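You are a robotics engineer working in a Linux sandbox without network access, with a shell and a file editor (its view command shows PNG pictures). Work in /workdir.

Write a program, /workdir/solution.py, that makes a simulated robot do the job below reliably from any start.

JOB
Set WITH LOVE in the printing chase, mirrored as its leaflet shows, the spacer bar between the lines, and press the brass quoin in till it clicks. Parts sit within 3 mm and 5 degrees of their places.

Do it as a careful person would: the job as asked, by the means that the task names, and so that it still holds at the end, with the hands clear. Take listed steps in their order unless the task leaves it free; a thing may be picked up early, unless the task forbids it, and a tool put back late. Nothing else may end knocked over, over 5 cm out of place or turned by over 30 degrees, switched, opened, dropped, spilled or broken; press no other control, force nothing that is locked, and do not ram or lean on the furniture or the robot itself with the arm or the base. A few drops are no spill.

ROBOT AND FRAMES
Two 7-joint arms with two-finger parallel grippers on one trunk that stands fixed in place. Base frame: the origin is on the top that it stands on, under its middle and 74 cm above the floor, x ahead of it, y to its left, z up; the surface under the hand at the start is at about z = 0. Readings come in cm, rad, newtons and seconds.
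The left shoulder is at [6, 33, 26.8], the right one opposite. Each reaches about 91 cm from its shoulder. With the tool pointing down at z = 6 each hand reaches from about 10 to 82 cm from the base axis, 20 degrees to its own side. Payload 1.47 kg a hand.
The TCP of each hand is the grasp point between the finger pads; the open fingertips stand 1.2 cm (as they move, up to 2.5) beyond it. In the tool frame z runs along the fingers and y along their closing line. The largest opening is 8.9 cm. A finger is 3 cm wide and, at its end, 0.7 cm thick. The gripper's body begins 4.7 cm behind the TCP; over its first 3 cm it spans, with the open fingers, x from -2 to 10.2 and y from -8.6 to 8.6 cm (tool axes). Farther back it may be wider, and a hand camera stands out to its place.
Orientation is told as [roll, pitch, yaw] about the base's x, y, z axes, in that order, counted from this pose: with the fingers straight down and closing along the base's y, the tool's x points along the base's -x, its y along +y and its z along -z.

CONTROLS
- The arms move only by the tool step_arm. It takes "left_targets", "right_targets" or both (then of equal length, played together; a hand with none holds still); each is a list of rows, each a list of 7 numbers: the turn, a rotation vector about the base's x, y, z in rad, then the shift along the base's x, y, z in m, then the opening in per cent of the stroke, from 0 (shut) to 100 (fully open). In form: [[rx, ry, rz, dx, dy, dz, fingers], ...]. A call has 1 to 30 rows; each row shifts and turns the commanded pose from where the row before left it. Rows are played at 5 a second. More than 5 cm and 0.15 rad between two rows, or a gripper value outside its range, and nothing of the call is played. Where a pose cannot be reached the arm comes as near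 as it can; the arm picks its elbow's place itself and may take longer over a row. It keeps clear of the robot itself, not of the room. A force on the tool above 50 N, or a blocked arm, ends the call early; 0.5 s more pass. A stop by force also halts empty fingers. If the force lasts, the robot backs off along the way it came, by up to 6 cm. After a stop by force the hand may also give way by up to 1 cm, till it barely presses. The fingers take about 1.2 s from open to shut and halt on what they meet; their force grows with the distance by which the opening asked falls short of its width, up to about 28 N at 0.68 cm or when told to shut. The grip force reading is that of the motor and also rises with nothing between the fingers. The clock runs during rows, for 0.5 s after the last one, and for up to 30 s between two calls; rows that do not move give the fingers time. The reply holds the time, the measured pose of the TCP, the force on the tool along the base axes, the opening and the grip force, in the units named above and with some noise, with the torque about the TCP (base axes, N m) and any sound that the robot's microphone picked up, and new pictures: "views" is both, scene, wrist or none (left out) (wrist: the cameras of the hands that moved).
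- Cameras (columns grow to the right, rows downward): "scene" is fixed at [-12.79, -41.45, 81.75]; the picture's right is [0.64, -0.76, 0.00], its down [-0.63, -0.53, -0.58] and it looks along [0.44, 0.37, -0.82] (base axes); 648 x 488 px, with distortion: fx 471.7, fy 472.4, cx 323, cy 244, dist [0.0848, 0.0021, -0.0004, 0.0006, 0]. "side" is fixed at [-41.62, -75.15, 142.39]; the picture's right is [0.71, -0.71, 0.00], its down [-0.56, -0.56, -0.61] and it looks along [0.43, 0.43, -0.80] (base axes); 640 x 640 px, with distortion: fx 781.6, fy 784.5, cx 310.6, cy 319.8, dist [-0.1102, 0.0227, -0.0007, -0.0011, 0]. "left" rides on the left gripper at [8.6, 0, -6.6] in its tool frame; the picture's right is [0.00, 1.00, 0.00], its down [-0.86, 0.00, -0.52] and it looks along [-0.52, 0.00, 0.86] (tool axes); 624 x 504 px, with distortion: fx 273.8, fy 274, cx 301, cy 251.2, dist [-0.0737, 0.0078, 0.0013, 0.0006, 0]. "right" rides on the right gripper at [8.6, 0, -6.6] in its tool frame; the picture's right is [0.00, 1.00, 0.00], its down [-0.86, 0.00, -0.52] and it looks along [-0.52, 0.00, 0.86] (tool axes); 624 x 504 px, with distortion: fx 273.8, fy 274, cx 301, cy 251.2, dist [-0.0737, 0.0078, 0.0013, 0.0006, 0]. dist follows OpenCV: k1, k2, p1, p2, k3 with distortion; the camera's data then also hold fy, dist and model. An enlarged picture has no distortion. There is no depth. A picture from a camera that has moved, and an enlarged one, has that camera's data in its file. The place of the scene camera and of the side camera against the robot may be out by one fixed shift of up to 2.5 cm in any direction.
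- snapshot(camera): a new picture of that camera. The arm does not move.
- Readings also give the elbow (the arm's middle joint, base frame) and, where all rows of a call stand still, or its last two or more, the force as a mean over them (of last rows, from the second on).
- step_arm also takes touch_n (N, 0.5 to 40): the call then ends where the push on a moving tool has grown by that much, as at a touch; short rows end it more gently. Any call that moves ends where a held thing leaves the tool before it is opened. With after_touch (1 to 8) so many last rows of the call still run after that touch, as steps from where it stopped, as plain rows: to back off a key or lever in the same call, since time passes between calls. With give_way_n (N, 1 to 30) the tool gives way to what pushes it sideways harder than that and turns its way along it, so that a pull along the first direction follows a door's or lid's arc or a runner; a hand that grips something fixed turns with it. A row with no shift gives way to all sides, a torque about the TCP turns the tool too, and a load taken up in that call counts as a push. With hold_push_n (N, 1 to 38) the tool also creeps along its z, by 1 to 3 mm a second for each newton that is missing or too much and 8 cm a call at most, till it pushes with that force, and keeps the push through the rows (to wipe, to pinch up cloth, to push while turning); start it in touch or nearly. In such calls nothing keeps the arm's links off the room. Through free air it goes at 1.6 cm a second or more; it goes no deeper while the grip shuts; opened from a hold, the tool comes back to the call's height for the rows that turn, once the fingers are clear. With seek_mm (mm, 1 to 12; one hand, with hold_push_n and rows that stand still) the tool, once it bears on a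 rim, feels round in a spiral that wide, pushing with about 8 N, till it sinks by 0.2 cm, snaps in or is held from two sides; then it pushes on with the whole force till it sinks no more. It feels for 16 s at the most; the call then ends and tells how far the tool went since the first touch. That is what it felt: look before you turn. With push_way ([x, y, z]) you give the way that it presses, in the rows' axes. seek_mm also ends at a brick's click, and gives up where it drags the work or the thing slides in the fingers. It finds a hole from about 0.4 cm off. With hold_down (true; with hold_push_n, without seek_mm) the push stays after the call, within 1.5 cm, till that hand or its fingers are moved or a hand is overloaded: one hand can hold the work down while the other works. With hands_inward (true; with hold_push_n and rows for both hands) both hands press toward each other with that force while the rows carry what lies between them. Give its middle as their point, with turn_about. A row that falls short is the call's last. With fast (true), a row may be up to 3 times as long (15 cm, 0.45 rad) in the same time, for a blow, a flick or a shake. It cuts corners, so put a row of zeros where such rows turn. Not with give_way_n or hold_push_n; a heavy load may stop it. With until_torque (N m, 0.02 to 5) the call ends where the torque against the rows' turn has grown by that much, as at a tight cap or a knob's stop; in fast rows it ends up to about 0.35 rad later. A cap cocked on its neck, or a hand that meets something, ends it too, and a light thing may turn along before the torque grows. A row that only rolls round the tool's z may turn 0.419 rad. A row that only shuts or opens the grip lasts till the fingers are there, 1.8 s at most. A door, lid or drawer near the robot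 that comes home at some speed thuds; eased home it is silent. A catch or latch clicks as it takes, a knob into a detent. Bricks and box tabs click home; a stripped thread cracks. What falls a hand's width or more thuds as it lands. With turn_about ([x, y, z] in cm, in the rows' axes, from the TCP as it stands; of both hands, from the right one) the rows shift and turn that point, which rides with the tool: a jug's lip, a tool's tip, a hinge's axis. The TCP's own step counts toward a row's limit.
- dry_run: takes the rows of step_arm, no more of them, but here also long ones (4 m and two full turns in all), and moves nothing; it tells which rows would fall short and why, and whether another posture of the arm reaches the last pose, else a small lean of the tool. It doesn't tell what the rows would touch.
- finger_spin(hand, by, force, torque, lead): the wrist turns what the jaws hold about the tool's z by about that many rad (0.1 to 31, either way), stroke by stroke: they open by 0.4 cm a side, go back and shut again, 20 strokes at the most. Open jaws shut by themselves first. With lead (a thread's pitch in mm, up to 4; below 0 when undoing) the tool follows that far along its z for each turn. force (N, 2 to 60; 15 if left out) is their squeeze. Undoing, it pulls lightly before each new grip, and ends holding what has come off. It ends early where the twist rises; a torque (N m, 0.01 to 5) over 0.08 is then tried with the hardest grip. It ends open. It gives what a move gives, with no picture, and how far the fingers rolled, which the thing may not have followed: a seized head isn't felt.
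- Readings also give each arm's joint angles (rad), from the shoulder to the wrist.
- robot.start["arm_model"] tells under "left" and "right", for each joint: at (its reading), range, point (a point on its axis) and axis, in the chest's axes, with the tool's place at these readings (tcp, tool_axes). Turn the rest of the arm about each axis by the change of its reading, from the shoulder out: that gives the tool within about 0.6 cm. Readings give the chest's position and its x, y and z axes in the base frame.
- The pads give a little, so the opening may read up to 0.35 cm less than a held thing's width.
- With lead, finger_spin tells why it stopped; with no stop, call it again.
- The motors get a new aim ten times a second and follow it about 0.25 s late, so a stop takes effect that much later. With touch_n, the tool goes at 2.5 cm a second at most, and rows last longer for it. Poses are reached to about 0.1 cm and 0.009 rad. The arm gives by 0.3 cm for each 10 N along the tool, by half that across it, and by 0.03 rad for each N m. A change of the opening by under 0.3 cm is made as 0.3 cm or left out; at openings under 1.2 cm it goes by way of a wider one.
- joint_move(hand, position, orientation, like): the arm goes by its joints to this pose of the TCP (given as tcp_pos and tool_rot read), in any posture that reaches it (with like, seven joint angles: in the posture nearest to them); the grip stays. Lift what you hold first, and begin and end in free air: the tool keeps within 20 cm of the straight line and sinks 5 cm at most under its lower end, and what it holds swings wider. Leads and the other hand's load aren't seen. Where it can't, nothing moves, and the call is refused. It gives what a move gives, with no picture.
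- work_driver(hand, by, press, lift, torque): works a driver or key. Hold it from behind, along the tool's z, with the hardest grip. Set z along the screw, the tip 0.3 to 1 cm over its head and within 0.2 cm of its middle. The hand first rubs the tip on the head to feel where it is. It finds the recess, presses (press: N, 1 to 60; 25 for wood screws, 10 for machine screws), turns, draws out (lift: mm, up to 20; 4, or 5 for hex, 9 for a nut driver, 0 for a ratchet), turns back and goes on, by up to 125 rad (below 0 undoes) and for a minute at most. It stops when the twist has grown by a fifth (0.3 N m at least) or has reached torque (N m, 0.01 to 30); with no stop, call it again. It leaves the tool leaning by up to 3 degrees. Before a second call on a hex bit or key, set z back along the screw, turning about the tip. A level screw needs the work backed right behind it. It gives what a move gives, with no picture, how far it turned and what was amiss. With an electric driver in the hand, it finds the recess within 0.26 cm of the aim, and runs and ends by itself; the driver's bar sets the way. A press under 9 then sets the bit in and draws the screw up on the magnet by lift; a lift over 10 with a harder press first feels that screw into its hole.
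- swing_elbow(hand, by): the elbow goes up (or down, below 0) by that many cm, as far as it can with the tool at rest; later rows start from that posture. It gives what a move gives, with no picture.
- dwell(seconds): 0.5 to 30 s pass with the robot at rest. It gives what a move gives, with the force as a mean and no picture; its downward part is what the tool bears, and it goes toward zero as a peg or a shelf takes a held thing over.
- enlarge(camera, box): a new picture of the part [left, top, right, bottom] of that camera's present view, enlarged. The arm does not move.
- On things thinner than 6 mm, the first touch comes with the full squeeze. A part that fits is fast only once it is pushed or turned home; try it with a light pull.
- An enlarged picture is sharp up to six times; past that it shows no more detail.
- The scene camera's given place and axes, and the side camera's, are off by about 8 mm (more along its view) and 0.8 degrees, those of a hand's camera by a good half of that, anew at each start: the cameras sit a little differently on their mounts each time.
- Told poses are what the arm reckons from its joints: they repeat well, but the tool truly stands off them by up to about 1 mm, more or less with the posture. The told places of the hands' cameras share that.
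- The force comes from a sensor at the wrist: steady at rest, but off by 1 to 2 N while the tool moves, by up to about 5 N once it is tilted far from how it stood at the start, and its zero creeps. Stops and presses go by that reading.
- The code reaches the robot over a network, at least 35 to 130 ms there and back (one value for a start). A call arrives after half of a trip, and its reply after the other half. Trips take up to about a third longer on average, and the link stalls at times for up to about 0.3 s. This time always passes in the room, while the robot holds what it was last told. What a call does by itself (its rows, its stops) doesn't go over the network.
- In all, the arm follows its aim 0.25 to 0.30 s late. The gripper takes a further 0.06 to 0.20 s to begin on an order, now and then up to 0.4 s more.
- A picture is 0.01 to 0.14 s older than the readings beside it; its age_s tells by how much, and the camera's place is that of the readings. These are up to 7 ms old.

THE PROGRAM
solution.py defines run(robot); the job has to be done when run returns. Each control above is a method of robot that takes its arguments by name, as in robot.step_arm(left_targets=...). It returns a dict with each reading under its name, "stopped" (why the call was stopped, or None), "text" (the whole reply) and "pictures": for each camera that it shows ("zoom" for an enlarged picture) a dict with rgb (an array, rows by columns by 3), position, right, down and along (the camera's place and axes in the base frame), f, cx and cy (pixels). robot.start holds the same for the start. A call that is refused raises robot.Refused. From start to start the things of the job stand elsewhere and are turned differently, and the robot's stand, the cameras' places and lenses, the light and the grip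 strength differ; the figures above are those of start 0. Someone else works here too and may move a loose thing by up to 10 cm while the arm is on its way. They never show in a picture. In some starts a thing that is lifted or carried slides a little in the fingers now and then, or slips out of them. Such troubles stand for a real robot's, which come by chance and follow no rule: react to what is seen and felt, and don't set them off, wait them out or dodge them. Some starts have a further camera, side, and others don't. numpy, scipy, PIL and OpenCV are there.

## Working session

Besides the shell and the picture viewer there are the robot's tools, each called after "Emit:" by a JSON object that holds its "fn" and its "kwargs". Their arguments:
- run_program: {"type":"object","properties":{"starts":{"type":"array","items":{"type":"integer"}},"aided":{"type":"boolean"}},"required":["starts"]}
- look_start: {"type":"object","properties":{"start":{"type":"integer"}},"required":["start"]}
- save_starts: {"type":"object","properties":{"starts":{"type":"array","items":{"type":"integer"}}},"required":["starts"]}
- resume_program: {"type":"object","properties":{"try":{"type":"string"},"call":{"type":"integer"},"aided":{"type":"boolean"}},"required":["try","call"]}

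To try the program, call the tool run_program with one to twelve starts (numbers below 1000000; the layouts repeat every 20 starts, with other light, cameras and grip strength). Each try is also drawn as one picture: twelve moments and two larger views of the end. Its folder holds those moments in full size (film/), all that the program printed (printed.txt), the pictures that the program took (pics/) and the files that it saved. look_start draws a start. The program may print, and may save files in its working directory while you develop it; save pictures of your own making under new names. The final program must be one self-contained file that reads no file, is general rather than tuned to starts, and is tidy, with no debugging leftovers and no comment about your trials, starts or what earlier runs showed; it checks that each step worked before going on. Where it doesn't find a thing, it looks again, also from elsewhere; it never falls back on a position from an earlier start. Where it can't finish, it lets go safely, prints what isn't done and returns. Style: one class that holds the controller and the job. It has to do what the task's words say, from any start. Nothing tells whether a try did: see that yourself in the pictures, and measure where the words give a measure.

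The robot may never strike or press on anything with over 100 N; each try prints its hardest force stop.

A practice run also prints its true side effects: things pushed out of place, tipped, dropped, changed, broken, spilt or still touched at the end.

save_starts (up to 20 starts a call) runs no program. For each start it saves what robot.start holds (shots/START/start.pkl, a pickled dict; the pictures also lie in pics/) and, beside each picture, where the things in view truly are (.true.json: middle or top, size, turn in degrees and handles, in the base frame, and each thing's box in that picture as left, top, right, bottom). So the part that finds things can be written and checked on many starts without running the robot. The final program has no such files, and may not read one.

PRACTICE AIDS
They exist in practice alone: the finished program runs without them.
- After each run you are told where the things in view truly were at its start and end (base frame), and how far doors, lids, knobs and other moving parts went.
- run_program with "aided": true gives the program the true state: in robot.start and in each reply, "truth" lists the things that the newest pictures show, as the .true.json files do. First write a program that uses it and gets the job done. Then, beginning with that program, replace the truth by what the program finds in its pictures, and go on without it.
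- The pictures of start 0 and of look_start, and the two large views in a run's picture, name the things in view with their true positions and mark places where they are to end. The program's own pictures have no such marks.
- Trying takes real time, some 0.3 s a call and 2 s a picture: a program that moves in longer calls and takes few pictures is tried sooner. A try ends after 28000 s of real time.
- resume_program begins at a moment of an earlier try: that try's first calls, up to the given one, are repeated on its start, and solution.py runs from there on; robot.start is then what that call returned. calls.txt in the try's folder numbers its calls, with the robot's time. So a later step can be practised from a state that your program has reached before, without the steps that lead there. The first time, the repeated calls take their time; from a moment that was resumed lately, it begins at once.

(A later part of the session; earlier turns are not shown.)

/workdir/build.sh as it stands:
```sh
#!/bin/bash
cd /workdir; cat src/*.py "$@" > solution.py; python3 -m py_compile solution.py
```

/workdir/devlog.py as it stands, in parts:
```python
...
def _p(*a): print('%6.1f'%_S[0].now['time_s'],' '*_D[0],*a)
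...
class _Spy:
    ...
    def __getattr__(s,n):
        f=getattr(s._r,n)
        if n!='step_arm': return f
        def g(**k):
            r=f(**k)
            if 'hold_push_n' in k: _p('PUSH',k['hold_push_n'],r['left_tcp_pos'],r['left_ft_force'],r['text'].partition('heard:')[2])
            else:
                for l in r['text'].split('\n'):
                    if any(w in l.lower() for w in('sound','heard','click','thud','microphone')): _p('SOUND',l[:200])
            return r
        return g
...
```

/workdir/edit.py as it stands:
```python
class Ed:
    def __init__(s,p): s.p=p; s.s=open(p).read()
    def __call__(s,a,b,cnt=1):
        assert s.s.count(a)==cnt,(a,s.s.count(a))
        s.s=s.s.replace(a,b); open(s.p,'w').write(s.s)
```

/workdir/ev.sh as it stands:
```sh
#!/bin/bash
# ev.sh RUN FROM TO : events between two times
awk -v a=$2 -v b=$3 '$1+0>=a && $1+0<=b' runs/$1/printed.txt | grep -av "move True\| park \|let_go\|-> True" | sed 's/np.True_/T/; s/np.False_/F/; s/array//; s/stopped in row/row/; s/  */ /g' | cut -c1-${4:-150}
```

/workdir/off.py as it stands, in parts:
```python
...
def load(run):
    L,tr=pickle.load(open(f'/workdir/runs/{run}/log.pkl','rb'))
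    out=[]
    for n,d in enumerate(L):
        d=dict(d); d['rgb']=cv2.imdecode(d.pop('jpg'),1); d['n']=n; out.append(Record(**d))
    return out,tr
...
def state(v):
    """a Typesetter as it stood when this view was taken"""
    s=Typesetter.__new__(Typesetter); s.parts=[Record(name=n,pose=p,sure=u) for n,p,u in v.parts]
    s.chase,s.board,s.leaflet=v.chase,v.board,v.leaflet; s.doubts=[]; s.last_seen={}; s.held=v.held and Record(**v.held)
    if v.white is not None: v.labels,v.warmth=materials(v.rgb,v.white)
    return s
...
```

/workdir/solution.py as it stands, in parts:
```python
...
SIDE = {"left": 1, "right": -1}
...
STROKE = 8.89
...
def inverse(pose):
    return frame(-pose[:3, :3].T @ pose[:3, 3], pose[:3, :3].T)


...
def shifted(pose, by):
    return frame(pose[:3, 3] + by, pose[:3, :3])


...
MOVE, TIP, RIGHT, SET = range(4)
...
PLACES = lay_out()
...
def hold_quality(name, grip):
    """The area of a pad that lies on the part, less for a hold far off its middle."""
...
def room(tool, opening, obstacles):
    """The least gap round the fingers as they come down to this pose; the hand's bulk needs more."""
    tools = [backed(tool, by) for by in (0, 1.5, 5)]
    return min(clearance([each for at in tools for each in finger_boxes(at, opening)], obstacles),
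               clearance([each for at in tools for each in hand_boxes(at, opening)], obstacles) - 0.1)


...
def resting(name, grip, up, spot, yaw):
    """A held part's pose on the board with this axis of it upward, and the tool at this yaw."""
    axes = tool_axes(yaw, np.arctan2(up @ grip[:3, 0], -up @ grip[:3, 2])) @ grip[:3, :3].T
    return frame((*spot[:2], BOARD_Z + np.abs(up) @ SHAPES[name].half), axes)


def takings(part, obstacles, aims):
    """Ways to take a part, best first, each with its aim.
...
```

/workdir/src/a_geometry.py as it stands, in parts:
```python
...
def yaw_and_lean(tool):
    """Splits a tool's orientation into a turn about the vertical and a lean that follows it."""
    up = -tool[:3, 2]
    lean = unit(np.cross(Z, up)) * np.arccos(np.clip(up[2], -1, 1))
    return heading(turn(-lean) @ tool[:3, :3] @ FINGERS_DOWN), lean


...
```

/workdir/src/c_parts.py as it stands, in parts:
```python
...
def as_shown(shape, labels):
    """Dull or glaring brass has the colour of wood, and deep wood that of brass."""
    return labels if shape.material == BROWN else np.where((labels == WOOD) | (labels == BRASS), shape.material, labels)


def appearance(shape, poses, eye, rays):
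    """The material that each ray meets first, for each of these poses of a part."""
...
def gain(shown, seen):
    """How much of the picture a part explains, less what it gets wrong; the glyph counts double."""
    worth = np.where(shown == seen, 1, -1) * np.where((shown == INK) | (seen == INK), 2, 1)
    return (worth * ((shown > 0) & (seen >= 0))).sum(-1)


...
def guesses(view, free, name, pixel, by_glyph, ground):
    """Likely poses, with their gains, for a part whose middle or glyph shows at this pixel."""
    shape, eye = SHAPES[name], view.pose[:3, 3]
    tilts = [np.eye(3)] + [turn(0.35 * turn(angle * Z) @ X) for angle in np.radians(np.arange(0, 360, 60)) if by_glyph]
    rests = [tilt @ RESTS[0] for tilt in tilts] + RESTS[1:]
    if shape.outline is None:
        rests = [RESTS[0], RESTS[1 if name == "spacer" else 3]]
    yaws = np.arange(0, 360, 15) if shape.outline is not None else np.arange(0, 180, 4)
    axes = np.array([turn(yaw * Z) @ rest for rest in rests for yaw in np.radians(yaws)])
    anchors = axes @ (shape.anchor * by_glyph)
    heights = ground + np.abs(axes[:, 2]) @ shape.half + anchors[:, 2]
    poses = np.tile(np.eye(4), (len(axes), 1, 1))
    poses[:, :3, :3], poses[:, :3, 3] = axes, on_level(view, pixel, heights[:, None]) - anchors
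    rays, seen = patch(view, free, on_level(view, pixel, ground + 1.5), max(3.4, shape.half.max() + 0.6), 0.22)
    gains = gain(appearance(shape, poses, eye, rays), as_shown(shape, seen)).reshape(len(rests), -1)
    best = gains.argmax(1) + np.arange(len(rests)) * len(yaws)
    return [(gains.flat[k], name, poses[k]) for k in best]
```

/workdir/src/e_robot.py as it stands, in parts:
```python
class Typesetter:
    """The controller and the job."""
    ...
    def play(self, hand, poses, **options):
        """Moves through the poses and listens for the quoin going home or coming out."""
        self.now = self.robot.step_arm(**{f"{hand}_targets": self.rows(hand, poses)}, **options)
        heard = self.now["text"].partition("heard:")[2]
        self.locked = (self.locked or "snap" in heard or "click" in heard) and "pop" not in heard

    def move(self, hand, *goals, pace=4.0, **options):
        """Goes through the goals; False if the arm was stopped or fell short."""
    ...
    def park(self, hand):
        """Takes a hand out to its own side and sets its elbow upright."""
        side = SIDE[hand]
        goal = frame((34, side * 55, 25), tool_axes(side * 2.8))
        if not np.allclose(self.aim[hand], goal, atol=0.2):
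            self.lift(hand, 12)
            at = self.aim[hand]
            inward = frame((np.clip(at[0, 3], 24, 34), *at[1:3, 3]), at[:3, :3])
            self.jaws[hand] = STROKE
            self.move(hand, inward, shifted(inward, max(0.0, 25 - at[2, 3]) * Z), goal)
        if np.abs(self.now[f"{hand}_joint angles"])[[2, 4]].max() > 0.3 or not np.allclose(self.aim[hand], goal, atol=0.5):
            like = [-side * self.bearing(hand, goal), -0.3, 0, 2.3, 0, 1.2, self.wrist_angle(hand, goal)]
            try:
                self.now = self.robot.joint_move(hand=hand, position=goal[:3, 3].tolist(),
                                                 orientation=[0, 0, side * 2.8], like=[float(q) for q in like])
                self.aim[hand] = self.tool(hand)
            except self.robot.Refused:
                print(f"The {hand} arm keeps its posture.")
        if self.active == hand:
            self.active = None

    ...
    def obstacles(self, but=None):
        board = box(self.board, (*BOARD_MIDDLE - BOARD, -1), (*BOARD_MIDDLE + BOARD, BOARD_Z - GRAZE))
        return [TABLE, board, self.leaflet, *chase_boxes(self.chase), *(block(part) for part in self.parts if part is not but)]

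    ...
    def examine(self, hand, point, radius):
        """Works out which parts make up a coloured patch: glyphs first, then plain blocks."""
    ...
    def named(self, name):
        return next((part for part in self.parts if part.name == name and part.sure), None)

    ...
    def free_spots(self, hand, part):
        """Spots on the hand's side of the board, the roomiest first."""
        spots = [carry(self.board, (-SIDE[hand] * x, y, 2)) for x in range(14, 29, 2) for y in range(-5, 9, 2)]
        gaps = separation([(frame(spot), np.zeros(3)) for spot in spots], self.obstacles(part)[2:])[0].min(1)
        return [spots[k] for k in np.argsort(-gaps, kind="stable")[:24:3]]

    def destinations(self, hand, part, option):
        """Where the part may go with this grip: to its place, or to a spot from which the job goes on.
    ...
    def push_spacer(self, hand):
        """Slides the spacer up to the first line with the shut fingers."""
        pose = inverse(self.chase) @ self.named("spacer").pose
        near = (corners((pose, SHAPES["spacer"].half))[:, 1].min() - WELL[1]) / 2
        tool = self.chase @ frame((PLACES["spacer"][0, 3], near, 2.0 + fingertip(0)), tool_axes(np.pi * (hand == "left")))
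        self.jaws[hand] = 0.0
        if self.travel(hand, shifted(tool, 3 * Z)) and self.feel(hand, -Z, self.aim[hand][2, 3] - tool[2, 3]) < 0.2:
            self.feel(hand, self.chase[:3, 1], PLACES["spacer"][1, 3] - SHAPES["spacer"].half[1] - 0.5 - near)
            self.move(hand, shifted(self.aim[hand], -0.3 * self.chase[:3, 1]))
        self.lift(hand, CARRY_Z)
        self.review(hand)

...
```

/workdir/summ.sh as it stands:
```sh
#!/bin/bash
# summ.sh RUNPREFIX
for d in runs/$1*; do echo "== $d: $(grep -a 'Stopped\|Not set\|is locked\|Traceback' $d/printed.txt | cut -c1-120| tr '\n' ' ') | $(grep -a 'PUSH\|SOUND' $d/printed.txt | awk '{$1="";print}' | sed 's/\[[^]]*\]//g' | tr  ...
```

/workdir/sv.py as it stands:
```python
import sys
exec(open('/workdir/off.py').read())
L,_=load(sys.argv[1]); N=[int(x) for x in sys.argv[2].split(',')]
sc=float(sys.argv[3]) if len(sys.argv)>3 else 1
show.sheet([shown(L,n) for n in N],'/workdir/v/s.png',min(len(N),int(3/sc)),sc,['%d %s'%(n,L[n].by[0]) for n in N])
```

```bash
cd /workdir; ./summ.sh 014; for r in 424 421; do echo; echo "#### $r"; ./ev.sh 014_start$r 200 800 140 | sed -n '/DROP/,$p' | grep -av "recheck #[0-9]* [A-Za-z]* off\|chase #[0-9]* True\|held #[0-9]* True" | head -64; done
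```

```text
== runs/014_start421: Stopped: too many attempts at H. Not set: H, spacer, L, O, V, E, quoin - the quoin is not locked.  | 
   adv: W I T T T T H H H H H H H H H   set_in False: 0 overlook: 0 lost: 4 left: 0
== runs/014_start423: Stopped: no hand can take the spacer. Not set: spacer, L, O, V, E, quoin - the quoin is not locked.  | 
   adv: W I T T T T H H H H spacer spacer spacer spacer spacer   set_in False: 0 overlook: 1 lost: 3 left: 0
== runs/014_start424: Stopped: no hand can take the spacer. Not set: spacer, L, O, V, E, quoin - the quoin is not locked.  | 
   adv: W I I T T H H H H spacer spacer H H spacer spacer spacer   set_in False: 0 overlook: 1 lost: 2 left: 0
== runs/014_start426: Stopped: the T was not found. Not set: I, T, H, spacer, L, O, V, E, quoin - the quoin is not locked.  | 
   adv: W I T T H H H spacer spacer T   set_in False: 0 overlook: 0 lost: 7 left: 0

#### 424
 247.8 DROP T [5.78 1.53 8.6 ]
 247.8 held #71 False None open 2.2
 247.8 advance T
 247.8 survey [31.58 -0.46 0. ] 26 16
 255.3 note #77 <T [38.31 -8.21 1.76] yaw 53.1 tilt 0.0> share 1.00
 255.3 plan <T [38.31 -8.21 1.76] yaw 53.1 tilt 0.0> (right, <aim3 open 4.8 gap 0.66 grip [-0.52 0. 2.54]>, [32.46 3.57 2.42] yaw -90.1 tilt
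 270.2 set_in right [0. 0. 0.] yaw 0.0 tilt 0.0
 291.0 advance H
 300.1 plan <H [38.87 40.73 1.16] yaw -117.2 tilt 0.0> (left, <aim3 open 4.8 gap 0.80 grip [ 0.47 -0. 2.54]>, [32.47 6.27 2.44] yaw 89.9 til
 324.2 DROP H [-6.64 2.45 8.6 ]
 324.2 held #89 False None open 2.2
 324.2 advance H
 324.2 survey [32.19 6.03 0. ] 26 16
 327.9 note #96 <H? [34.58 15.96 1.76] yaw 80.3 tilt 0.0> share 1.00
 327.9 inspect <H? [34.58 15.96 1.76] yaw 80.3 tilt 0.0>
 361.6 note #100 <H? [34.53 15.94 1.76] yaw 80.5 tilt 0.0> share 1.00
 361.6 plan <H? [34.53 15.94 1.76] yaw 80.5 tilt 0.0> (left, <aim1 open 4.4 gap 0.54 grip [ 0. 1.57 -2.18]>, [33.03 21. 2.21] yaw -0.0 tilt 
 384.3 set_aside left [33.03 21. 2.21] yaw -0.0 tilt 90.0
 395.2 move False row 12 (left hand at [-20.54 2.86 3.98] miss [ 0.03 0.03 0.32 -0. -0.05 -0.01] F [0.5, -0.1, 0.2] open 2.75
 400.7 advance H
 400.7 survey [32.96 21.02 0. ] 26 16
 404.2 inspect <H? [33.08 20.98 2.21] yaw -0.1 tilt 90.0>
 408.2 note #112 <H [33.05 20.93 2.21] yaw 179.8 tilt 90.0> share 1.00
 408.2 plan <H [33.05 20.93 2.21] yaw 179.8 tilt 90.0> (left, <aim2 open 4.4 gap 0.54 grip [ 0. -1.85 1.7 ]>, [33.03 19. 1.77] yaw 180.0 til
 421.0 set_aside left [33.03 19. 1.77] yaw 180.0 tilt 0.0
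 430.1 move False row 12 (left hand at [-18.29 2.87 3.69] miss [ 0.06 0.04 0.19 -0.11 -0.07 0.1 ] F [0.2, -0.2, -0.2] open 2.75
 435.6 advance H
 435.6 plan <H [33.08 19.02 1.77] yaw -179.8 tilt 0.0> (left, <aim3 open 4.8 gap 0.80 grip [ 0.47 -0. 2.54]>, [32.56 6.04 2.43] yaw 89.9 til
 451.2 set_in left [0. 0. 0.] yaw 180.0 tilt 0.0
 472.2 advance spacer
 478.9 plan <spacer [ 39.97 -19. 1.3 ] yaw 89.8 tilt 0.0> (right, <aim3 open 3.2 gap 0.55 grip [0. 0. 2.25]>, [30.12 2.05 1.99] yaw 89.9 til
 500.7 DROP spacer [-3.25 -3.88 8.6 ]
 500.7 held #130 False None open 0.61
 500.7 advance spacer
 500.7 survey [26.2 9. 0. ] 26 16
 513.6 survey [26.75 2.13 1.8 ] 24 6 0.70
 519.4 note #143 <spacer [26.94 3.16 2.52] yaw 67.6 tilt 12.1> share 1.00
 519.4 plan <spacer [26.94 3.16 2.52] yaw 67.6 tilt 12.1> (left, <aim0 open 2.2 gap 0.16 grip [-1.2 0. 2.85]>, [31.03 21. 1.3 ] yaw -90.0 ti
 529.0 plan <spacer [26.78 3.04 2.02] yaw 68.3 tilt 0.1> (left, <aim0 open 3.2 gap -0.01 grip [1.2 0. 2.85]>, [31.03 21. 1.3 ] yaw 90.0 tilt
 540.9 advance H
 540.9 plan <spacer [26.85 3.47 1.99] yaw 67.3 tilt 0.0> (left, <aim0 open 3.2 gap -0.01 grip [1.2 0. 2.85]>, [31.03 21. 1.3 ] yaw 90.0 tilt
 557.9 set_aside left [31.03 21. 1.3 ] yaw 90.0 tilt 0.0
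 566.8 move False row 12 (left hand at [-19.49 0.88 3.58] miss [ 0.03 0.02 0.36 0.29 -0.11 0.1 ] F [-0.3, -0.1, 0.0] open 1.6
 572.3 advance H
 572.3 plan <H [32.57 6.13 2.39] yaw 87.9 tilt 4.1> (left, <aim0 open 4.8 gap 0.33 grip [0.32 0. 3.03]>, [37.03 16.99 1.77] yaw 90.0 tilt 0.
 580.9 advance spacer
 580.9 plan <spacer [31.07 21.02 1.3 ] yaw 90.4 tilt 0.0> (left, <aim3 open 3.2 gap 0.55 grip [0. 0. 2.25]>, [30.11 2.05 1.96] yaw 89.8 tilt
 593.7 set_in left [0. 0. 0.] yaw 180.0 tilt 0.0
 612.9 advance spacer
 612.9 push_spacer left
 625.2 review left
 625.2 overlook left
 628.9 recheck #189 LOST <spacer [28.54 2. 1.97] yaw 90.5 tilt 0.1>
 628.9 note #191 <spacer [30.14 1.48 1.97] yaw 90.1 tilt 0.0> share 0.93
 628.9 advance spacer

#### 421
 224.6 DROP T [ 1.07 -0.35 8.6 ]
 224.6 held #62 False None open 2.2
 224.6 advance T
 224.6 survey [29.97 4.4 0. ] 26 16
 236.2 note #67 <L? [28.18 0.97 2.43] yaw 30.9 tilt 90.0> share 1.00
 236.2 inspect <L? [28.18 0.97 2.43] yaw 30.9 tilt 90.0>
 243.6 note #68 <T [28.21 1. 2.6 ] yaw -169.1 tilt 90.0> share 1.00
 252.7 plan <T [28.21 1. 2.6 ] yaw -169.1 tilt 90.0> (right, <aim0 open 4.8 gap 0.76 grip [ 2.41 0. -0.17]>, [ 33.05 -20.99 1.93] yaw 90.5 t
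 274.0 set_aside right [ 33.05 -20.99 1.93] yaw 90.5 tilt 90.0
 284.0 move False row 12 (right han at [23.65 2.84 4.3 ] miss [-0.03 0.05 0.15 0.06 0. 0.06] F [0.3, 0.3, 1.7] open 3.21
 289.9 advance T
 289.9 plan <T [ 33.03 -20.97 1.93] yaw 90.9 tilt 90.0> (right, <aim2 open 4.2 gap 0.49 grip [1.88 0. 2.23]>, [ 33.05 -20.99 1.77] yaw 90.0 
 305.0 set_aside right [ 33.05 -20.99 1.77] yaw 90.0 tilt 0.0
 314.6 move False row 12 (right han at [22.09 2.84 4.2 ] miss [ 0.02 0.04 0.19 -0.17 -0. -0.11] F [0.2, -0.2, 0.2] open 3.21
 320.3 advance T
 320.3 plan <T [ 33.03 -20.88 1.76] yaw 90.7 tilt 0.0> (right, <aim3 open 4.8 gap 0.80 grip [-0.52 0. 2.54]>, [32.55 3.58 2.43] yaw -89.9 ti
 338.6 set_in right [0. 0. 0.] yaw 0.0 tilt 0.0
 362.2 advance H
 373.3 plan <H [33.75 35.61 1.76] yaw 96.7 tilt 0.0> (left, <aim3 open 4.8 gap 0.80 grip [-0.47 0. 2.54]>, [32.5 6.3 2.47] yaw -90.0 tilt 0.
 398.7 DROP H [-0.61 1.91 8.6 ]
 398.7 held #97 False None open 2.2
 398.7 advance H
 398.7 survey [32. 0.21 0. ] 26 16
 402.7 note #104 <H? [30.86 7.1 2.22] yaw -82.0 tilt 23.9> share 1.00
 402.7 inspect <H? [30.86 7.1 2.22] yaw -82.0 tilt 23.9>
 418.0 note #106 <H [30.87 6.92 2.67] yaw 114.5 tilt 90.0> share 0.92
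 418.0 plan <H [30.87 6.92 2.67] yaw 114.5 tilt 90.0> (left, <aim2 open 4.2 gap 0.40 grip [1.79 0. 2.05]>, [29.01 21. 1.77] yaw -90.0 tilt 0
 439.0 set_aside left [29.01 21. 1.77] yaw -90.0 tilt 0.0
 439.0 travel failed left [29.07 19.13 7.85] yaw -90.3 tilt 23.4
 444.2 move False row 17 (left hand at [-5.75 0.73 4.5 ] miss [ 0.01 -0.08 0.79 0. 0. 0. ] F [-0.5, -0.3, 0.3] open 3.21
 449.9 advance H
 449.9 plan <H [30.8 6.91 2.67] yaw 5.5 tilt 90.0> (left, <aim2 open 4.2 gap 0.46 grip [2.24 0. 2.07]>, [29.01 21. 1.77] yaw -90.0 tilt 0.0)
 463.7 set_aside left [29.01 21. 1.77] yaw -90.0 tilt 0.0
 463.7 travel failed left [29.07 18.72 7.86] yaw -90.2 tilt 23.4
 468.6 move False row 15 (left hand at [-5.73 0.65 4.87] miss [ 0.06 -0.07 1.19 -0.11 -0.01 0.06] F [-0.2, 0.1, 0.7] open 3.21
 474.5 advance H
 474.5 plan <H [30.91 6.73 2.48] yaw 123.0 tilt 80.3> (left, <aim0 open 4.8 gap 0.54 grip [ 2.65 0. -0.24]>, [29.01 21. 1.98] yaw -90.5 tilt
 486.3 plan <H [30.79 6.94 2.68] yaw 111.7 tilt 90.0> (left, <aim2 open 4.2 gap 0.46 grip [2.24 0. 2.07]>, [29.01 21. 1.77] yaw -90.0 tilt 0
 493.5 recheck #138 LOST <H [30.78 7.02 2.67] yaw -149.3 tilt 90.0>
 493.5 note #140 <Y? [30.93 6.66 2.27] yaw 119.8 tilt 78.0> share 1.00
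 493.5 advance H
 493.5 plan <Y? [30.93 6.66 2.27] yaw 119.8 tilt 78.0> (left, <aim0 open 4.8 gap 0.55 grip [ 2.82 0. -0.44]>, [29.01 21. 2.19] yaw -14.2 til
 513.6 recheck #145 LOST <Y? [30.93 6.59 2.27] yaw 119.1 tilt 78.1>
 513.6 note #147 <H? [30.81 6.95 2.66] yaw 121.7 tilt 90.0> share 1.00
 513.6 advance H
 513.6 plan <H? [30.81 6.95 2.66] yaw 121.7 tilt 90.0> (left, <aim0 open 4.8 gap 0.53 grip [2.6 0. 0. ]>, [29.01 21. 1.98] yaw 0.0 tilt 90.0
 534.3 set_aside left [29.01 21. 1.98] yaw 0.0 tilt 90.0
 546.4 move False row 12 (left hand at [-17.64 -0.85 4.51] miss [ 0.01 -0.01 0.2 0. 0. 0. ] F [-0.2, -0.3, 0.8] open 3.21
 552.1 advance H
 552.1 survey [29.12 20.97 0. ] 26 16
 555.4 inspect <H? [29.06 21.04 1.98] yaw -155.2 tilt 90.0>
 560.3 note #163 <H [29.09 21.03 1.98] yaw 60.6 tilt 90.0> share 1.00
 567.2 plan <H [29.09 21.03 1.98] yaw 60.6 tilt 90.0> (left, <aim0 open 4.8 gap 0.80 grip [-2.05 0. 0. ]>, [29.01 21. 1.98] yaw 0.0 tilt 90.
 585.0 set_aside left [29.01 21. 1.98] yaw 0.0 tilt 90.0
 596.8 move False row 12 (left hand at [-17.68 -0.9 4.12] miss [0.06 0.06 0.3 0. 0. 0. ] F [-0.5, -0.5, 0.9] open 3.21
 602.5 advance H
 609.8 plan <H [29.03 21.04 1.98] yaw 71.7 tilt 90.0> (left, <aim0 open 4.8 gap 0.80 grip [-2.05 0. 0. ]>, [29.01 21. 1.98] yaw 0.0 tilt 90.
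 617.9 recheck #170 LOST <H [29.03 21.04 1.98] yaw 71.7 tilt 90.0>
 617.9 note #172 <I? [32.58 28.46 1.38] yaw 171.9 tilt 9.4> share 0.82
 617.9 advance H
 617.9 survey [29.03 21.04 1.98] 26 16
 622.6 recheck #177 LOST <I? [32.58 28.46 1.38] yaw 171.9 tilt 9.4>
 622.6 note #179 <H? [33.37 27.93 1.98] yaw -101.3 tilt 90.0> share 1.00
 622.6 inspect <H? [33.37 27.93 1.98] yaw -101.3 tilt 90.0>
```

```bash
cd /workdir; ./ev.sh 014_start424 600 800 140 | tail -14; ./ev.sh 014_start423 690 800 140 | tail -22; python sv.py 014_start424 189,190,191 0.9
```

```text
 612.9 recheck #181 spacer off [ 0.04 -1.58 -0. 0.09 -0.06 0.6 ]
 612.9 advance spacer
 612.9 push_spacer left
 625.2 review left
 625.2 overlook left
 628.9 chase #183 True [30.09 2.76 -0.03] yaw -90.1 tilt 0.1
 628.9 chase #184 True [30.09 2.77 -0.03] yaw -90.1 tilt 0.1
 628.9 recheck #185 W off [-0.01 0. 0. 0.1 0.05 0.29]
 628.9 recheck #186 I off [-0.02 0.01 0. 0.1 0.05 0.02]
 628.9 recheck #187 T off [-0.02 0. 0. 0.1 0.05 0.07]
 628.9 recheck #188 H off [-0.04 0. 0.01 0.1 0.05 0.15]
 628.9 recheck #189 LOST <spacer [28.54 2. 1.97] yaw 90.5 tilt 0.1>
 628.9 note #191 <spacer [30.14 1.48 1.97] yaw 90.1 tilt 0.0> share 0.93
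 628.9 advance spacer
 697.5 advance spacer
 697.5 plan <spacer [28.98 21.02 1.3 ] yaw -90.4 tilt 0.0> (left, <aim3 open 3.2 gap 0.55 grip [0. 0. 2.25]>, [30.07 2.35 1.98] yaw -90.0 ti
 709.8 held #207 True (T, ([ 0.02, -0.02, -0.21, -0.02, -0.35, -0.08])) open 1.6
 709.8 set_in left [0. 0. 0.] yaw 0.0 tilt 0.0
 716.9 held #208 True (T, ([ 0. , -0.02, 0.02, -0.05, -0.25, 0.24])) open 1.6
 716.9 chase #209 True [30.06 3.08 0. ] yaw -89.9 tilt 0.2
 732.2 chase #210 True [30.06 3.07 -0.01] yaw -90.0 tilt 0.2
 732.2 recheck #211 spacer off [-0.03 -1.62 -0. 0.17 -0.05 0.27]
 732.2 advance spacer
 732.2 push_spacer left
 746.0 review left
 746.0 overlook left
 749.8 chase #213 True [30.05 3.09 -0.03] yaw -90.0 tilt 0.2
 749.8 chase #214 True [30.05 3.08 -0.02] yaw -90.0 tilt 0.2
 749.8 recheck #215 W off [-0.01 0. 0. 0.2 0.07 0.24]
 749.8 recheck #216 I off [-0.03 0.01 0.01 0.2 0.07 -0.12]
 749.8 recheck #217 T off [-0.03 0. 0.01 0.2 0.07 0.17]
 749.8 recheck #218 H off [-0.04 -0. 0.01 0.2 0.07 0.22]
 749.8 recheck #219 LOST <spacer [28.46 2.38 1.98] yaw -89.7 tilt 0.1>
 749.8 note #221 <spacer [30.1 1.53 1.98] yaw 90.1 tilt 0.0> share 0.90
 749.8 advance spacer
```

View /workdir/v/s.png

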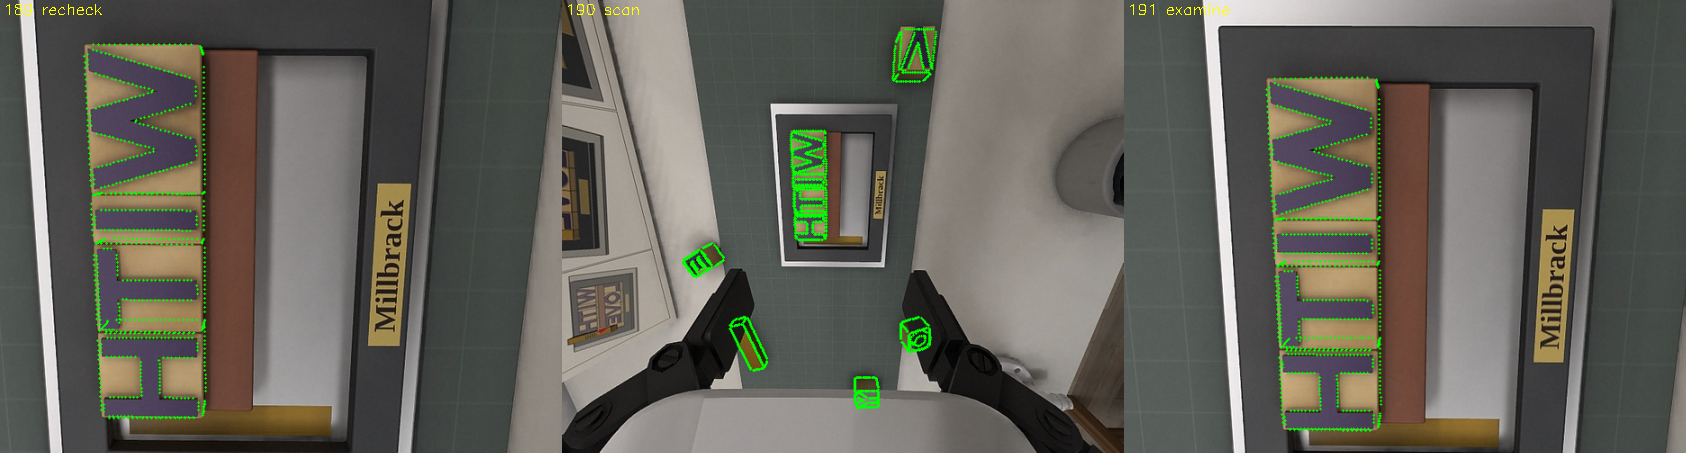

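```bash
cd /workdir; cat > mkresume.py <<'EOF'
"""mkresume.py RUN TIME [extra.py]: solution.py that goes on from the advance at TIME; prints the call number"""
import sys,pickle,base64,subprocess,numpy as np
run,T=sys.argv[1],float(sys.argv[2])
L,_=pickle.load(open(f'runs/{run}/log.pkl','rb'))
nxt=next((v for v in L if v['t']>T+0.05),L[-1]); prev=[v for v in L if v['t']<=T+0.05]
mount={v['hand']:np.linalg.inv(v['told'])@v['pose'] for v in prev}; white={v['hand']:v['white'] for v in prev}
st=dict(parts=nxt['parts'],chase=nxt['chase'],board=nxt['board'],leaflet=nxt['leaflet'],mount=mount,white=white,active=prev[-1]['hand'])
calls=[l.split() for l in open(f'runs/{run}/calls.txt')]
k=max(int(c[0]) for c in calls if c[3] in('step_arm','joint_move') and float(c[1])<=T+0.06)
def plain(x):
    if isinstance(x,np.ndarray): return 'np.array(%r)'%(x.tolist(),)
    if isinstance(x,dict): return '{'+','.join('%r:%s'%(a,plain(b)) for a,b in x.items())+'}'
    if isinstance(x,(list,tuple)): return '['+','.join(map(plain,x))+']'
    return repr(bool(x)) if isinstance(x,np.bool_) else repr(x)
lens=pickle.load(open(f'runs/{run}/log.pkl','rb'))[1]
open('v/res.py','w').write('''
_ST=%s
def _prep(self):
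    for k,x in _ST.items(): setattr(self,k,x)
    self.leaflet=tuple(self.leaflet); self.parts=[Record(name=n,pose=p,sure=u) for n,p,u in _ST['parts']]; self.chase_seen_by=self.active
    for h in SIDE: self.jaws[h]=min(STROKE,self.now[h+'_opening']+0.01)
Typesetter.prepare=_prep
_init0=_init
def _init(self,robot):
    st=dict(robot.start)
    st['pictures']={h:robot.snapshot(camera=h)['pictures'][h] for h in SIDE}
    if 'arm_model' not in st: st['arm_model']={h:dict(point=[[6,SIDE[h]*33,0]]) for h in SIDE}
    robot.start=st; _init0(self,robot)
'''%plain(st))
subprocess.run(['./build.sh','devlog.py','v/res.py',*sys.argv[3:]]); print('call',k)
EOF
python - <<'EOF'
from edit import Ed
rep=Ed('devlog.py')
rep('''        if n!='step_arm': return f
''','''        if n=='dry_run':
            def d(**k):
                rows=np.array(list(k.values())[0]); tag='DRY %s rows %d turn %.1f'%(list(k)[0][:1],len(rows),np.linalg.norm(rows[:,:3],axis=1).sum())
                try: r=f(**k)
                except Exception as e: _p(tag,'REFUSED',str(e)[:80]); raise
                if 'fall short' in r['text']:
                    m=r['text'].partition('(row ')[2]; i=int(m.partition(':')[0])
                    _p(tag,'at',_S[0].aim[list(k)[0][:-8]][:3,3]+100*rows[:i,3:6].sum(0),m[:60],'| other' if 'another posture' in m else '')
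                return r
            return d
        if n!='step_arm': return f
''')
rep=Ed('src/e_robot.py')
rep('''            self.move(hand, shifted(self.aim[hand], -0.3 * self.chase[:3, 1]))
''','''            self.move(hand, shifted(self.aim[hand], -0.3 * self.chase[:3, 1]))
            spacer.pose = shifted(spacer.pose, (PLACES["spacer"] - pose)[1, 3] * self.chase[:3, 1])
''')
rep('''        pose = inverse(self.chase) @ self.named("spacer").pose
''','''        spacer = self.named("spacer")
        pose = inverse(self.chase) @ spacer.pose
''')
rep=Ed('src/c_parts.py')
rep('''    gains = gain(appearance(shape, poses, eye, rays), as_shown(shape, seen)).reshape(len(rests), -1)
    best = gains.argmax(1) + np.arange(len(rests)) * len(yaws)
    return [(gains.flat[k], name, poses[k]) for k in best]
''','''
    def best_of_each(poses):
        gains = gain(appearance(shape, poses, eye, rays), as_shown(shape, seen)).reshape(len(rests), -1)
        return gains.max(1), poses.reshape(len(rests), -1, 4, 4)[np.arange(len(rests)), gains.argmax(1)]

    shifts = [(x, y, 0) for x, y in product((0, -0.4, 0.4, -0.8, 0.8), repeat=2)]
    gains, poses = best_of_each(np.array([shifted(pose, shift) for pose in best_of_each(poses)[1] for shift in shifts]))
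    return [(each, name, pose) for each, pose in zip(gains, poses)]
''')
rep("max(3.4, shape.half.max() + 0.6), 0.22)","max(3.4, shape.half.max() + 1.2), 0.22)")
EOF
cat > t15.py <<'EOF'
"""redo examine on logged views"""
import sys,time
exec(open('/workdir/off.py').read())
for a in sys.argv[1:]:
  run,N=a.split(':'); L,_=load(run)
  for n in map(int,N.split(',')):
    v=L[n]; s=state(v); s.look=lambda *a:v; old=list(s.parts); t=time.time()
    s.examine(v.hand,v.point,4)
    print(run,n,v.by[0],'%.1fs'%(time.time()-t),[(p.name,bool(p.sure),p.pose[:3,3].round(2).tolist(),round(p.pose[2,2],2)) for p in s.parts if not any(p is o for o in old)])
EOF
python t15.py 014_start424:191 014_start423:221; grep -a " advance H" runs/014_start421/printed.txt | tr -s ' \n' ' '; python mkresume.py 014_start421 602.5
```

```text
014_start424 191 examine 0.5s [('spacer', True, [30.15, 2.01, 1.97], np.float64(1.0))]
014_start423 221 examine 0.3s [('spacer', True, [30.09, 2.31, 1.98], np.float64(1.0))]
 362.2 advance H 398.7 advance H 449.9 advance H 474.5 advance H 493.5 advance H 513.6 advance H 552.1 advance H 602.5 advance H 617.9 advance H call 444
```

```bash
cd /workdir; cat > devstop.py <<'EOF'

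_adv=Typesetter.advance; _cnt=[0]
def _stopping(self,name):
    _cnt[0]+=1
    if _cnt[0]>_MAXADV: raise RuntimeError('dev stop')
    return _adv(self,name)
Typesetter.advance=_stopping
_MAXADV=1
EOF
python mkresume.py 014_start421 602.5 devstop.py
```

```text
call 444
```

Emit:
{"fn": "resume_program", "kwargs": {"try": "014_start421", "call": 444, "aided": true}}

```text
start 421: the program ran to its end; ended at 627 s after 16 calls; force stops 0; side effects: none; picture: runs/015_start421/film.png
truly, at the start (base frame, cm): wooden w letter middle [39.1, 33.3, 1.8], turned 78.0 degrees; wooden i letter middle [42.7, -4.0, 1.8], turned -90.0 degrees; wooden t letter middle [42.0, -29.2, 1.8], turned -36.0 degrees; wooden h letter middle [33.8, 35.5, 1.8], turned -83.0 degrees; wooden l letter middle [27.3, -28.8, 1.8], turned 159.0 degrees; wooden o letter middle [18.8, 18.1, 1.5], turned 76.0 degrees; wooden v letter middle [19.5, -8.7, 1.7], turned 80.0 degrees; wooden e letter middle [44.6, 20.1, 1.7], turned -121.0 degrees; brown spacer bar middle [40.0, -19.0, 1.3], turned -90.0 degrees; brass spring quoin middle [40.0, 25.0, 1.6], turned 0.0 degrees; tea towel middle [39.5, -68.6, 1.6], its own corners [[37.0, -61.3, 0.1], [26.7, -70.9, 0.1], [51.2, -73.9, 0.4], [44.3, -57.1, 0.2]], 28% lying open; iron printing chase middle [30.0, 3.0, 1.5], turned -90.0 degrees; type project board middle [32.0, 3.0, 0.3], turned -90.0 degrees; greeting leaflet middle [60.9, -2.8, 13.3], turned -91.0 degrees; wooden y letter middle [25.0, 32.1, 1.8], turned -89.0 degrees; wooden u letter middle [25.0, -19.3, 1.8], turned -88.0 degrees
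truly, at the end (base frame, cm): wooden w letter middle [32.5, -1.2, 2.5], turned -90.0 degrees; wooden i letter middle [32.5, 1.5, 2.5], turned -90.0 degrees; wooden t letter middle [32.5, 3.5, 2.5], turned -90.0 degrees; wooden h letter middle [33.4, 27.8, 2.0], turned -73.0 degrees; wooden l letter middle [27.3, -28.8, 1.8], turned 159.0 degrees; wooden o letter middle [18.7, 18.1, 1.5], turned 77.0 degrees; wooden v letter middle [19.5, -8.7, 1.6], turned 81.0 degrees; wooden e letter middle [44.6, 20.1, 1.6], turned -120.0 degrees; brown spacer bar middle [40.0, -19.0, 1.3], turned -90.0 degrees; brass spring quoin middle [40.0, 25.0, 1.6], turned 0.0 degrees; tea towel middle [39.5, -68.6, 1.6], its own corners [[37.0, -61.3, 0.1], [26.7, -70.9, 0.1], [51.2, -73.9, 0.4], [44.3, -57.1, 0.2]], 28% lying open; wooden y letter middle [25.0, 32.1, 1.8], turned -89.0 degrees; sealed card blank case middle [59.0, 76.0, 4.7], turned -93.0 degrees; wooden u letter middle [25.0, -19.3, 1.8], turned -88.0 degrees
```

```bash
cd /workdir; ./ev.sh 015_start421 0 900 170 | head -40; grep -a -A12 Traceback runs/015_start421/printed.txt | head -20
```

```text
 602.5 advance H
 610.0 plan <H [29.03 21.04 1.98] yaw 71.7 tilt 90.0> (left, <aim0 open 4.8 gap 0.80 grip [-2.05 0. 0. ]>, [29.01 21. 1.98] yaw 0.0 tilt 90.0)
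 619.5 recheck #0 LOST <H [29.03 21.04 1.98] yaw 71.7 tilt 90.0>
Stopped: dev stop.
Not set: H, spacer, L, O, V, E, quoin - the quoin is not locked.
cpu 7 views 3
 
```

```bash
cd /workdir; cat > t14.py <<'EOF'
import sys
exec(open('/workdir/off.py').read())
L,_=load(sys.argv[1]); v=L[int(sys.argv[2])]; s=state(v); s.shoulder={'left':np.array([6,33,26.8]),'right':np.array([6,-33,26.8])}
part=s.named(sys.argv[3]); obs=s.obstacles(part); seen=set()
print([(p.name,p.pose[:2,3].round(0).tolist()) for p in s.parts])
for o in takings(part,obs,(SET,RIGHT)):
    if o.kind in seen: continue
    seen.add(o.kind)
    tool=part.pose@o.grip; y,l=yaw_and_lean(tool)
    print(o.aim,'gap %.2f'%o.gap,'open',o.opening,'yaw %.2f lean'%y,l,o.grip[:3,3],o.setting,'q %.2f'%hold_quality(part.name,o.grip),[len(list(islice(s.destinations(h,part,o),10))) for h in SIDE])
    if o.gap>0.15:
      for spot in s.free_spots('left',part)[:4]:
        print('   ',spot[:2],[round(min(room(resting(part.name,o.grip,o.setting,spot,yaw)@o.grip,o.opening,obs[2:]),9),1) for yaw in (1.57, 2.35, 3.14, 0.8, 3.9, 4.7)])
EOF
python t14.py 015_start421 0 H
```

```text
[('V', [19.0, -9.0]), ('O', [19.0, 18.0]), ('E', [45.0, 20.0]), ('quoin', [40.0, 25.0]), ('Y', [25.0, 32.0]), ('spacer', [40.0, -19.0]), ('U', [25.0, -19.0]), ('L', [27.0, -29.0]), ('W', [32.0, -1.0]), ('I', [32.0, 2.0]), ('T', [32.0, 4.0]), ('H', [29.0, 21.0])]
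2 gap 0.64 open 4.83 yaw -1.56 lean [-0.42  -0.003  0.   ] [-2.05   0.     1.792] [-0. -0.  1.] q 1.35 [0, 0]
    [29.012 21.002] [np.float64(-1.4), np.float64(-1.4), np.float64(-0.9), np.float64(-1.1), np.float64(-0.1), np.float64(-0.9)]
    [29.01  23.002] [np.float64(-0.2), np.float64(-1.0), np.float64(-0.9), np.float64(-1.1), np.float64(-1.3), np.float64(-0.5)]
    [29.013 19.002] [np.float64(-1.2), np.float64(-0.5), np.float64(-0.9), np.float64(-1.1), np.float64(0.0), np.float64(-0.9)]
    [27.01 23.  ] [np.float64(-0.2), np.float64(0.3), np.float64(0.6), np.float64(-0.2), np.float64(-0.6), np.float64(-0.5)]
2 gap -0.77 open 4.83 yaw 1.58 lean [-1.15  -0.007  0.   ] [-2.24   0.     2.068] [0. 0. 1.] q 0.83 [10, 10]
```

```bash
cd /workdir; ./ev.sh 014_start426 380 900 130 | sed -n '/DROP spacer/,$p' | grep -av "held #[0-9]* True" | head -40
```

```text
 416.0 DROP spacer [-5.5 2.82 8.6 ]
 416.0 held #121 False None open 0.61
 416.0 advance spacer
 416.0 survey [32.8 16.6 0. ] 26 16
 428.3 chase #122 True [29.94 8.04 -0.04] yaw -90.1 tilt 0.1
 428.3 recheck #125 W off [-0.03 -0.07 0.01 0.14 -0.05 -0.3 ]
 428.3 recheck #126 I off [-0.01 -0.03 0.01 0.14 -0.05 0. ]
 428.3 recheck #127 LOST <T [32.37 8.6 2.43] yaw -90.0 tilt 0.1>
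 428.3 recheck #128 LOST <H [32.38 11.31 2.43] yaw 90.0 tilt 0.0>
 428.3 note #130 <spacer [33.86 8.98 2.07] yaw 121.7 tilt 11.1> share 1.00
 428.3 plan <spacer [33.86 8.98 2.07] yaw 121.7 tilt 11.1> (left, <aim0 open 2.2 gap 0.24 grip [1.2 0. 2.85]>, [27.14 26.02 1.3 ] 
 440.3 chase #132 True [29.99 8.03 0.03] yaw -90.0 tilt 0.1
 440.3 recheck #133 W off [-0.03 -0.06 0.01 0.11 -0.06 -0.28]
 440.3 recheck #134 I off [-0. -0.03 0.01 0.11 -0.06 -0.05]
 440.3 recheck #135 LOST <spacer [33.9 8.98 2.14] yaw 121.7 tilt 11.1>
 440.3 advance T
 440.3 survey [32.37 8.6 2.43] 26 16
 447.8 chase #138 True [29.96 8.06 -0.04] yaw -90.1 tilt 0.2
 447.8 recheck #140 W off [-0.01 -0.06 0.01 0.19 -0.05 -0.09]
 447.8 recheck #141 I off [ 0. -0.03 0.01 0.2 -0.05 -0.09]
 447.8 note #143 <L [32.38 8.57 2.67] yaw 88.7 tilt 35.3> share 0.92
 447.8 survey [30.54 15.54 1.8 ] 24 6 0.70
 456.3 survey [30.07 15.14 1.8 ] 24 6 0.70
 458.4 survey [30.02 8. 0. ] 35 28 0.00
 462.1 chase #149 True [29.96 8.1 -0.06] yaw -90.1 tilt 0.3
 462.1 recheck #155 W off [-0.01 -0.07 0.01 0.27 -0.04 -0.11]
 462.1 recheck #156 I off [-0. -0.02 0.01 0.27 -0.04 -0.05]
 462.1 recheck #157 L off [ -5.58 4.84 0.29 -55.82 0.7 -169.75]
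 462.1 survey [30.15 28. 0. ] 35 28 0.00
 468.6 chase #161 True [29.94 8.07 -0.07] yaw -90.1 tilt 0.3
 468.6 recheck #166 W off [-0.01 -0.07 0.01 0.27 -0.04 -0.11]
 468.6 recheck #167 I off [-0. -0.02 0.01 0.27 -0.04 -0.05]
 468.6 recheck #168 LOST <L [32.39 8.58 2.68] yaw 90.3 tilt 36.5>
 468.6 note #170 <spacer [33.19 9.81 2.05] yaw 122.1 tilt 8.6> share 0.80
 468.6 survey [30.29 48. 0. ] 35 28 0.00
 475.6 survey [ 29.88 -12. 0. ] 35 28 0.00
 486.8 chase #174 True [30.16 8.02 -0.05] yaw -90.4 tilt 0.2
 486.8 recheck #177 W off [-0. -0.05 0.01 0.21 0.02 -0.14]
 486.8 recheck #178 I off [ 0.02 -0.02 0.01 0.21 0.02 0.09]
 486.8 recheck #179 LOST <spacer [33.41 9.76 2.07] yaw 121.8 tilt 8.6>
```

```bash
cd /workdir; python sv.py 014_start426 130,135,136,143 0.7
```

```text
(no output)
```

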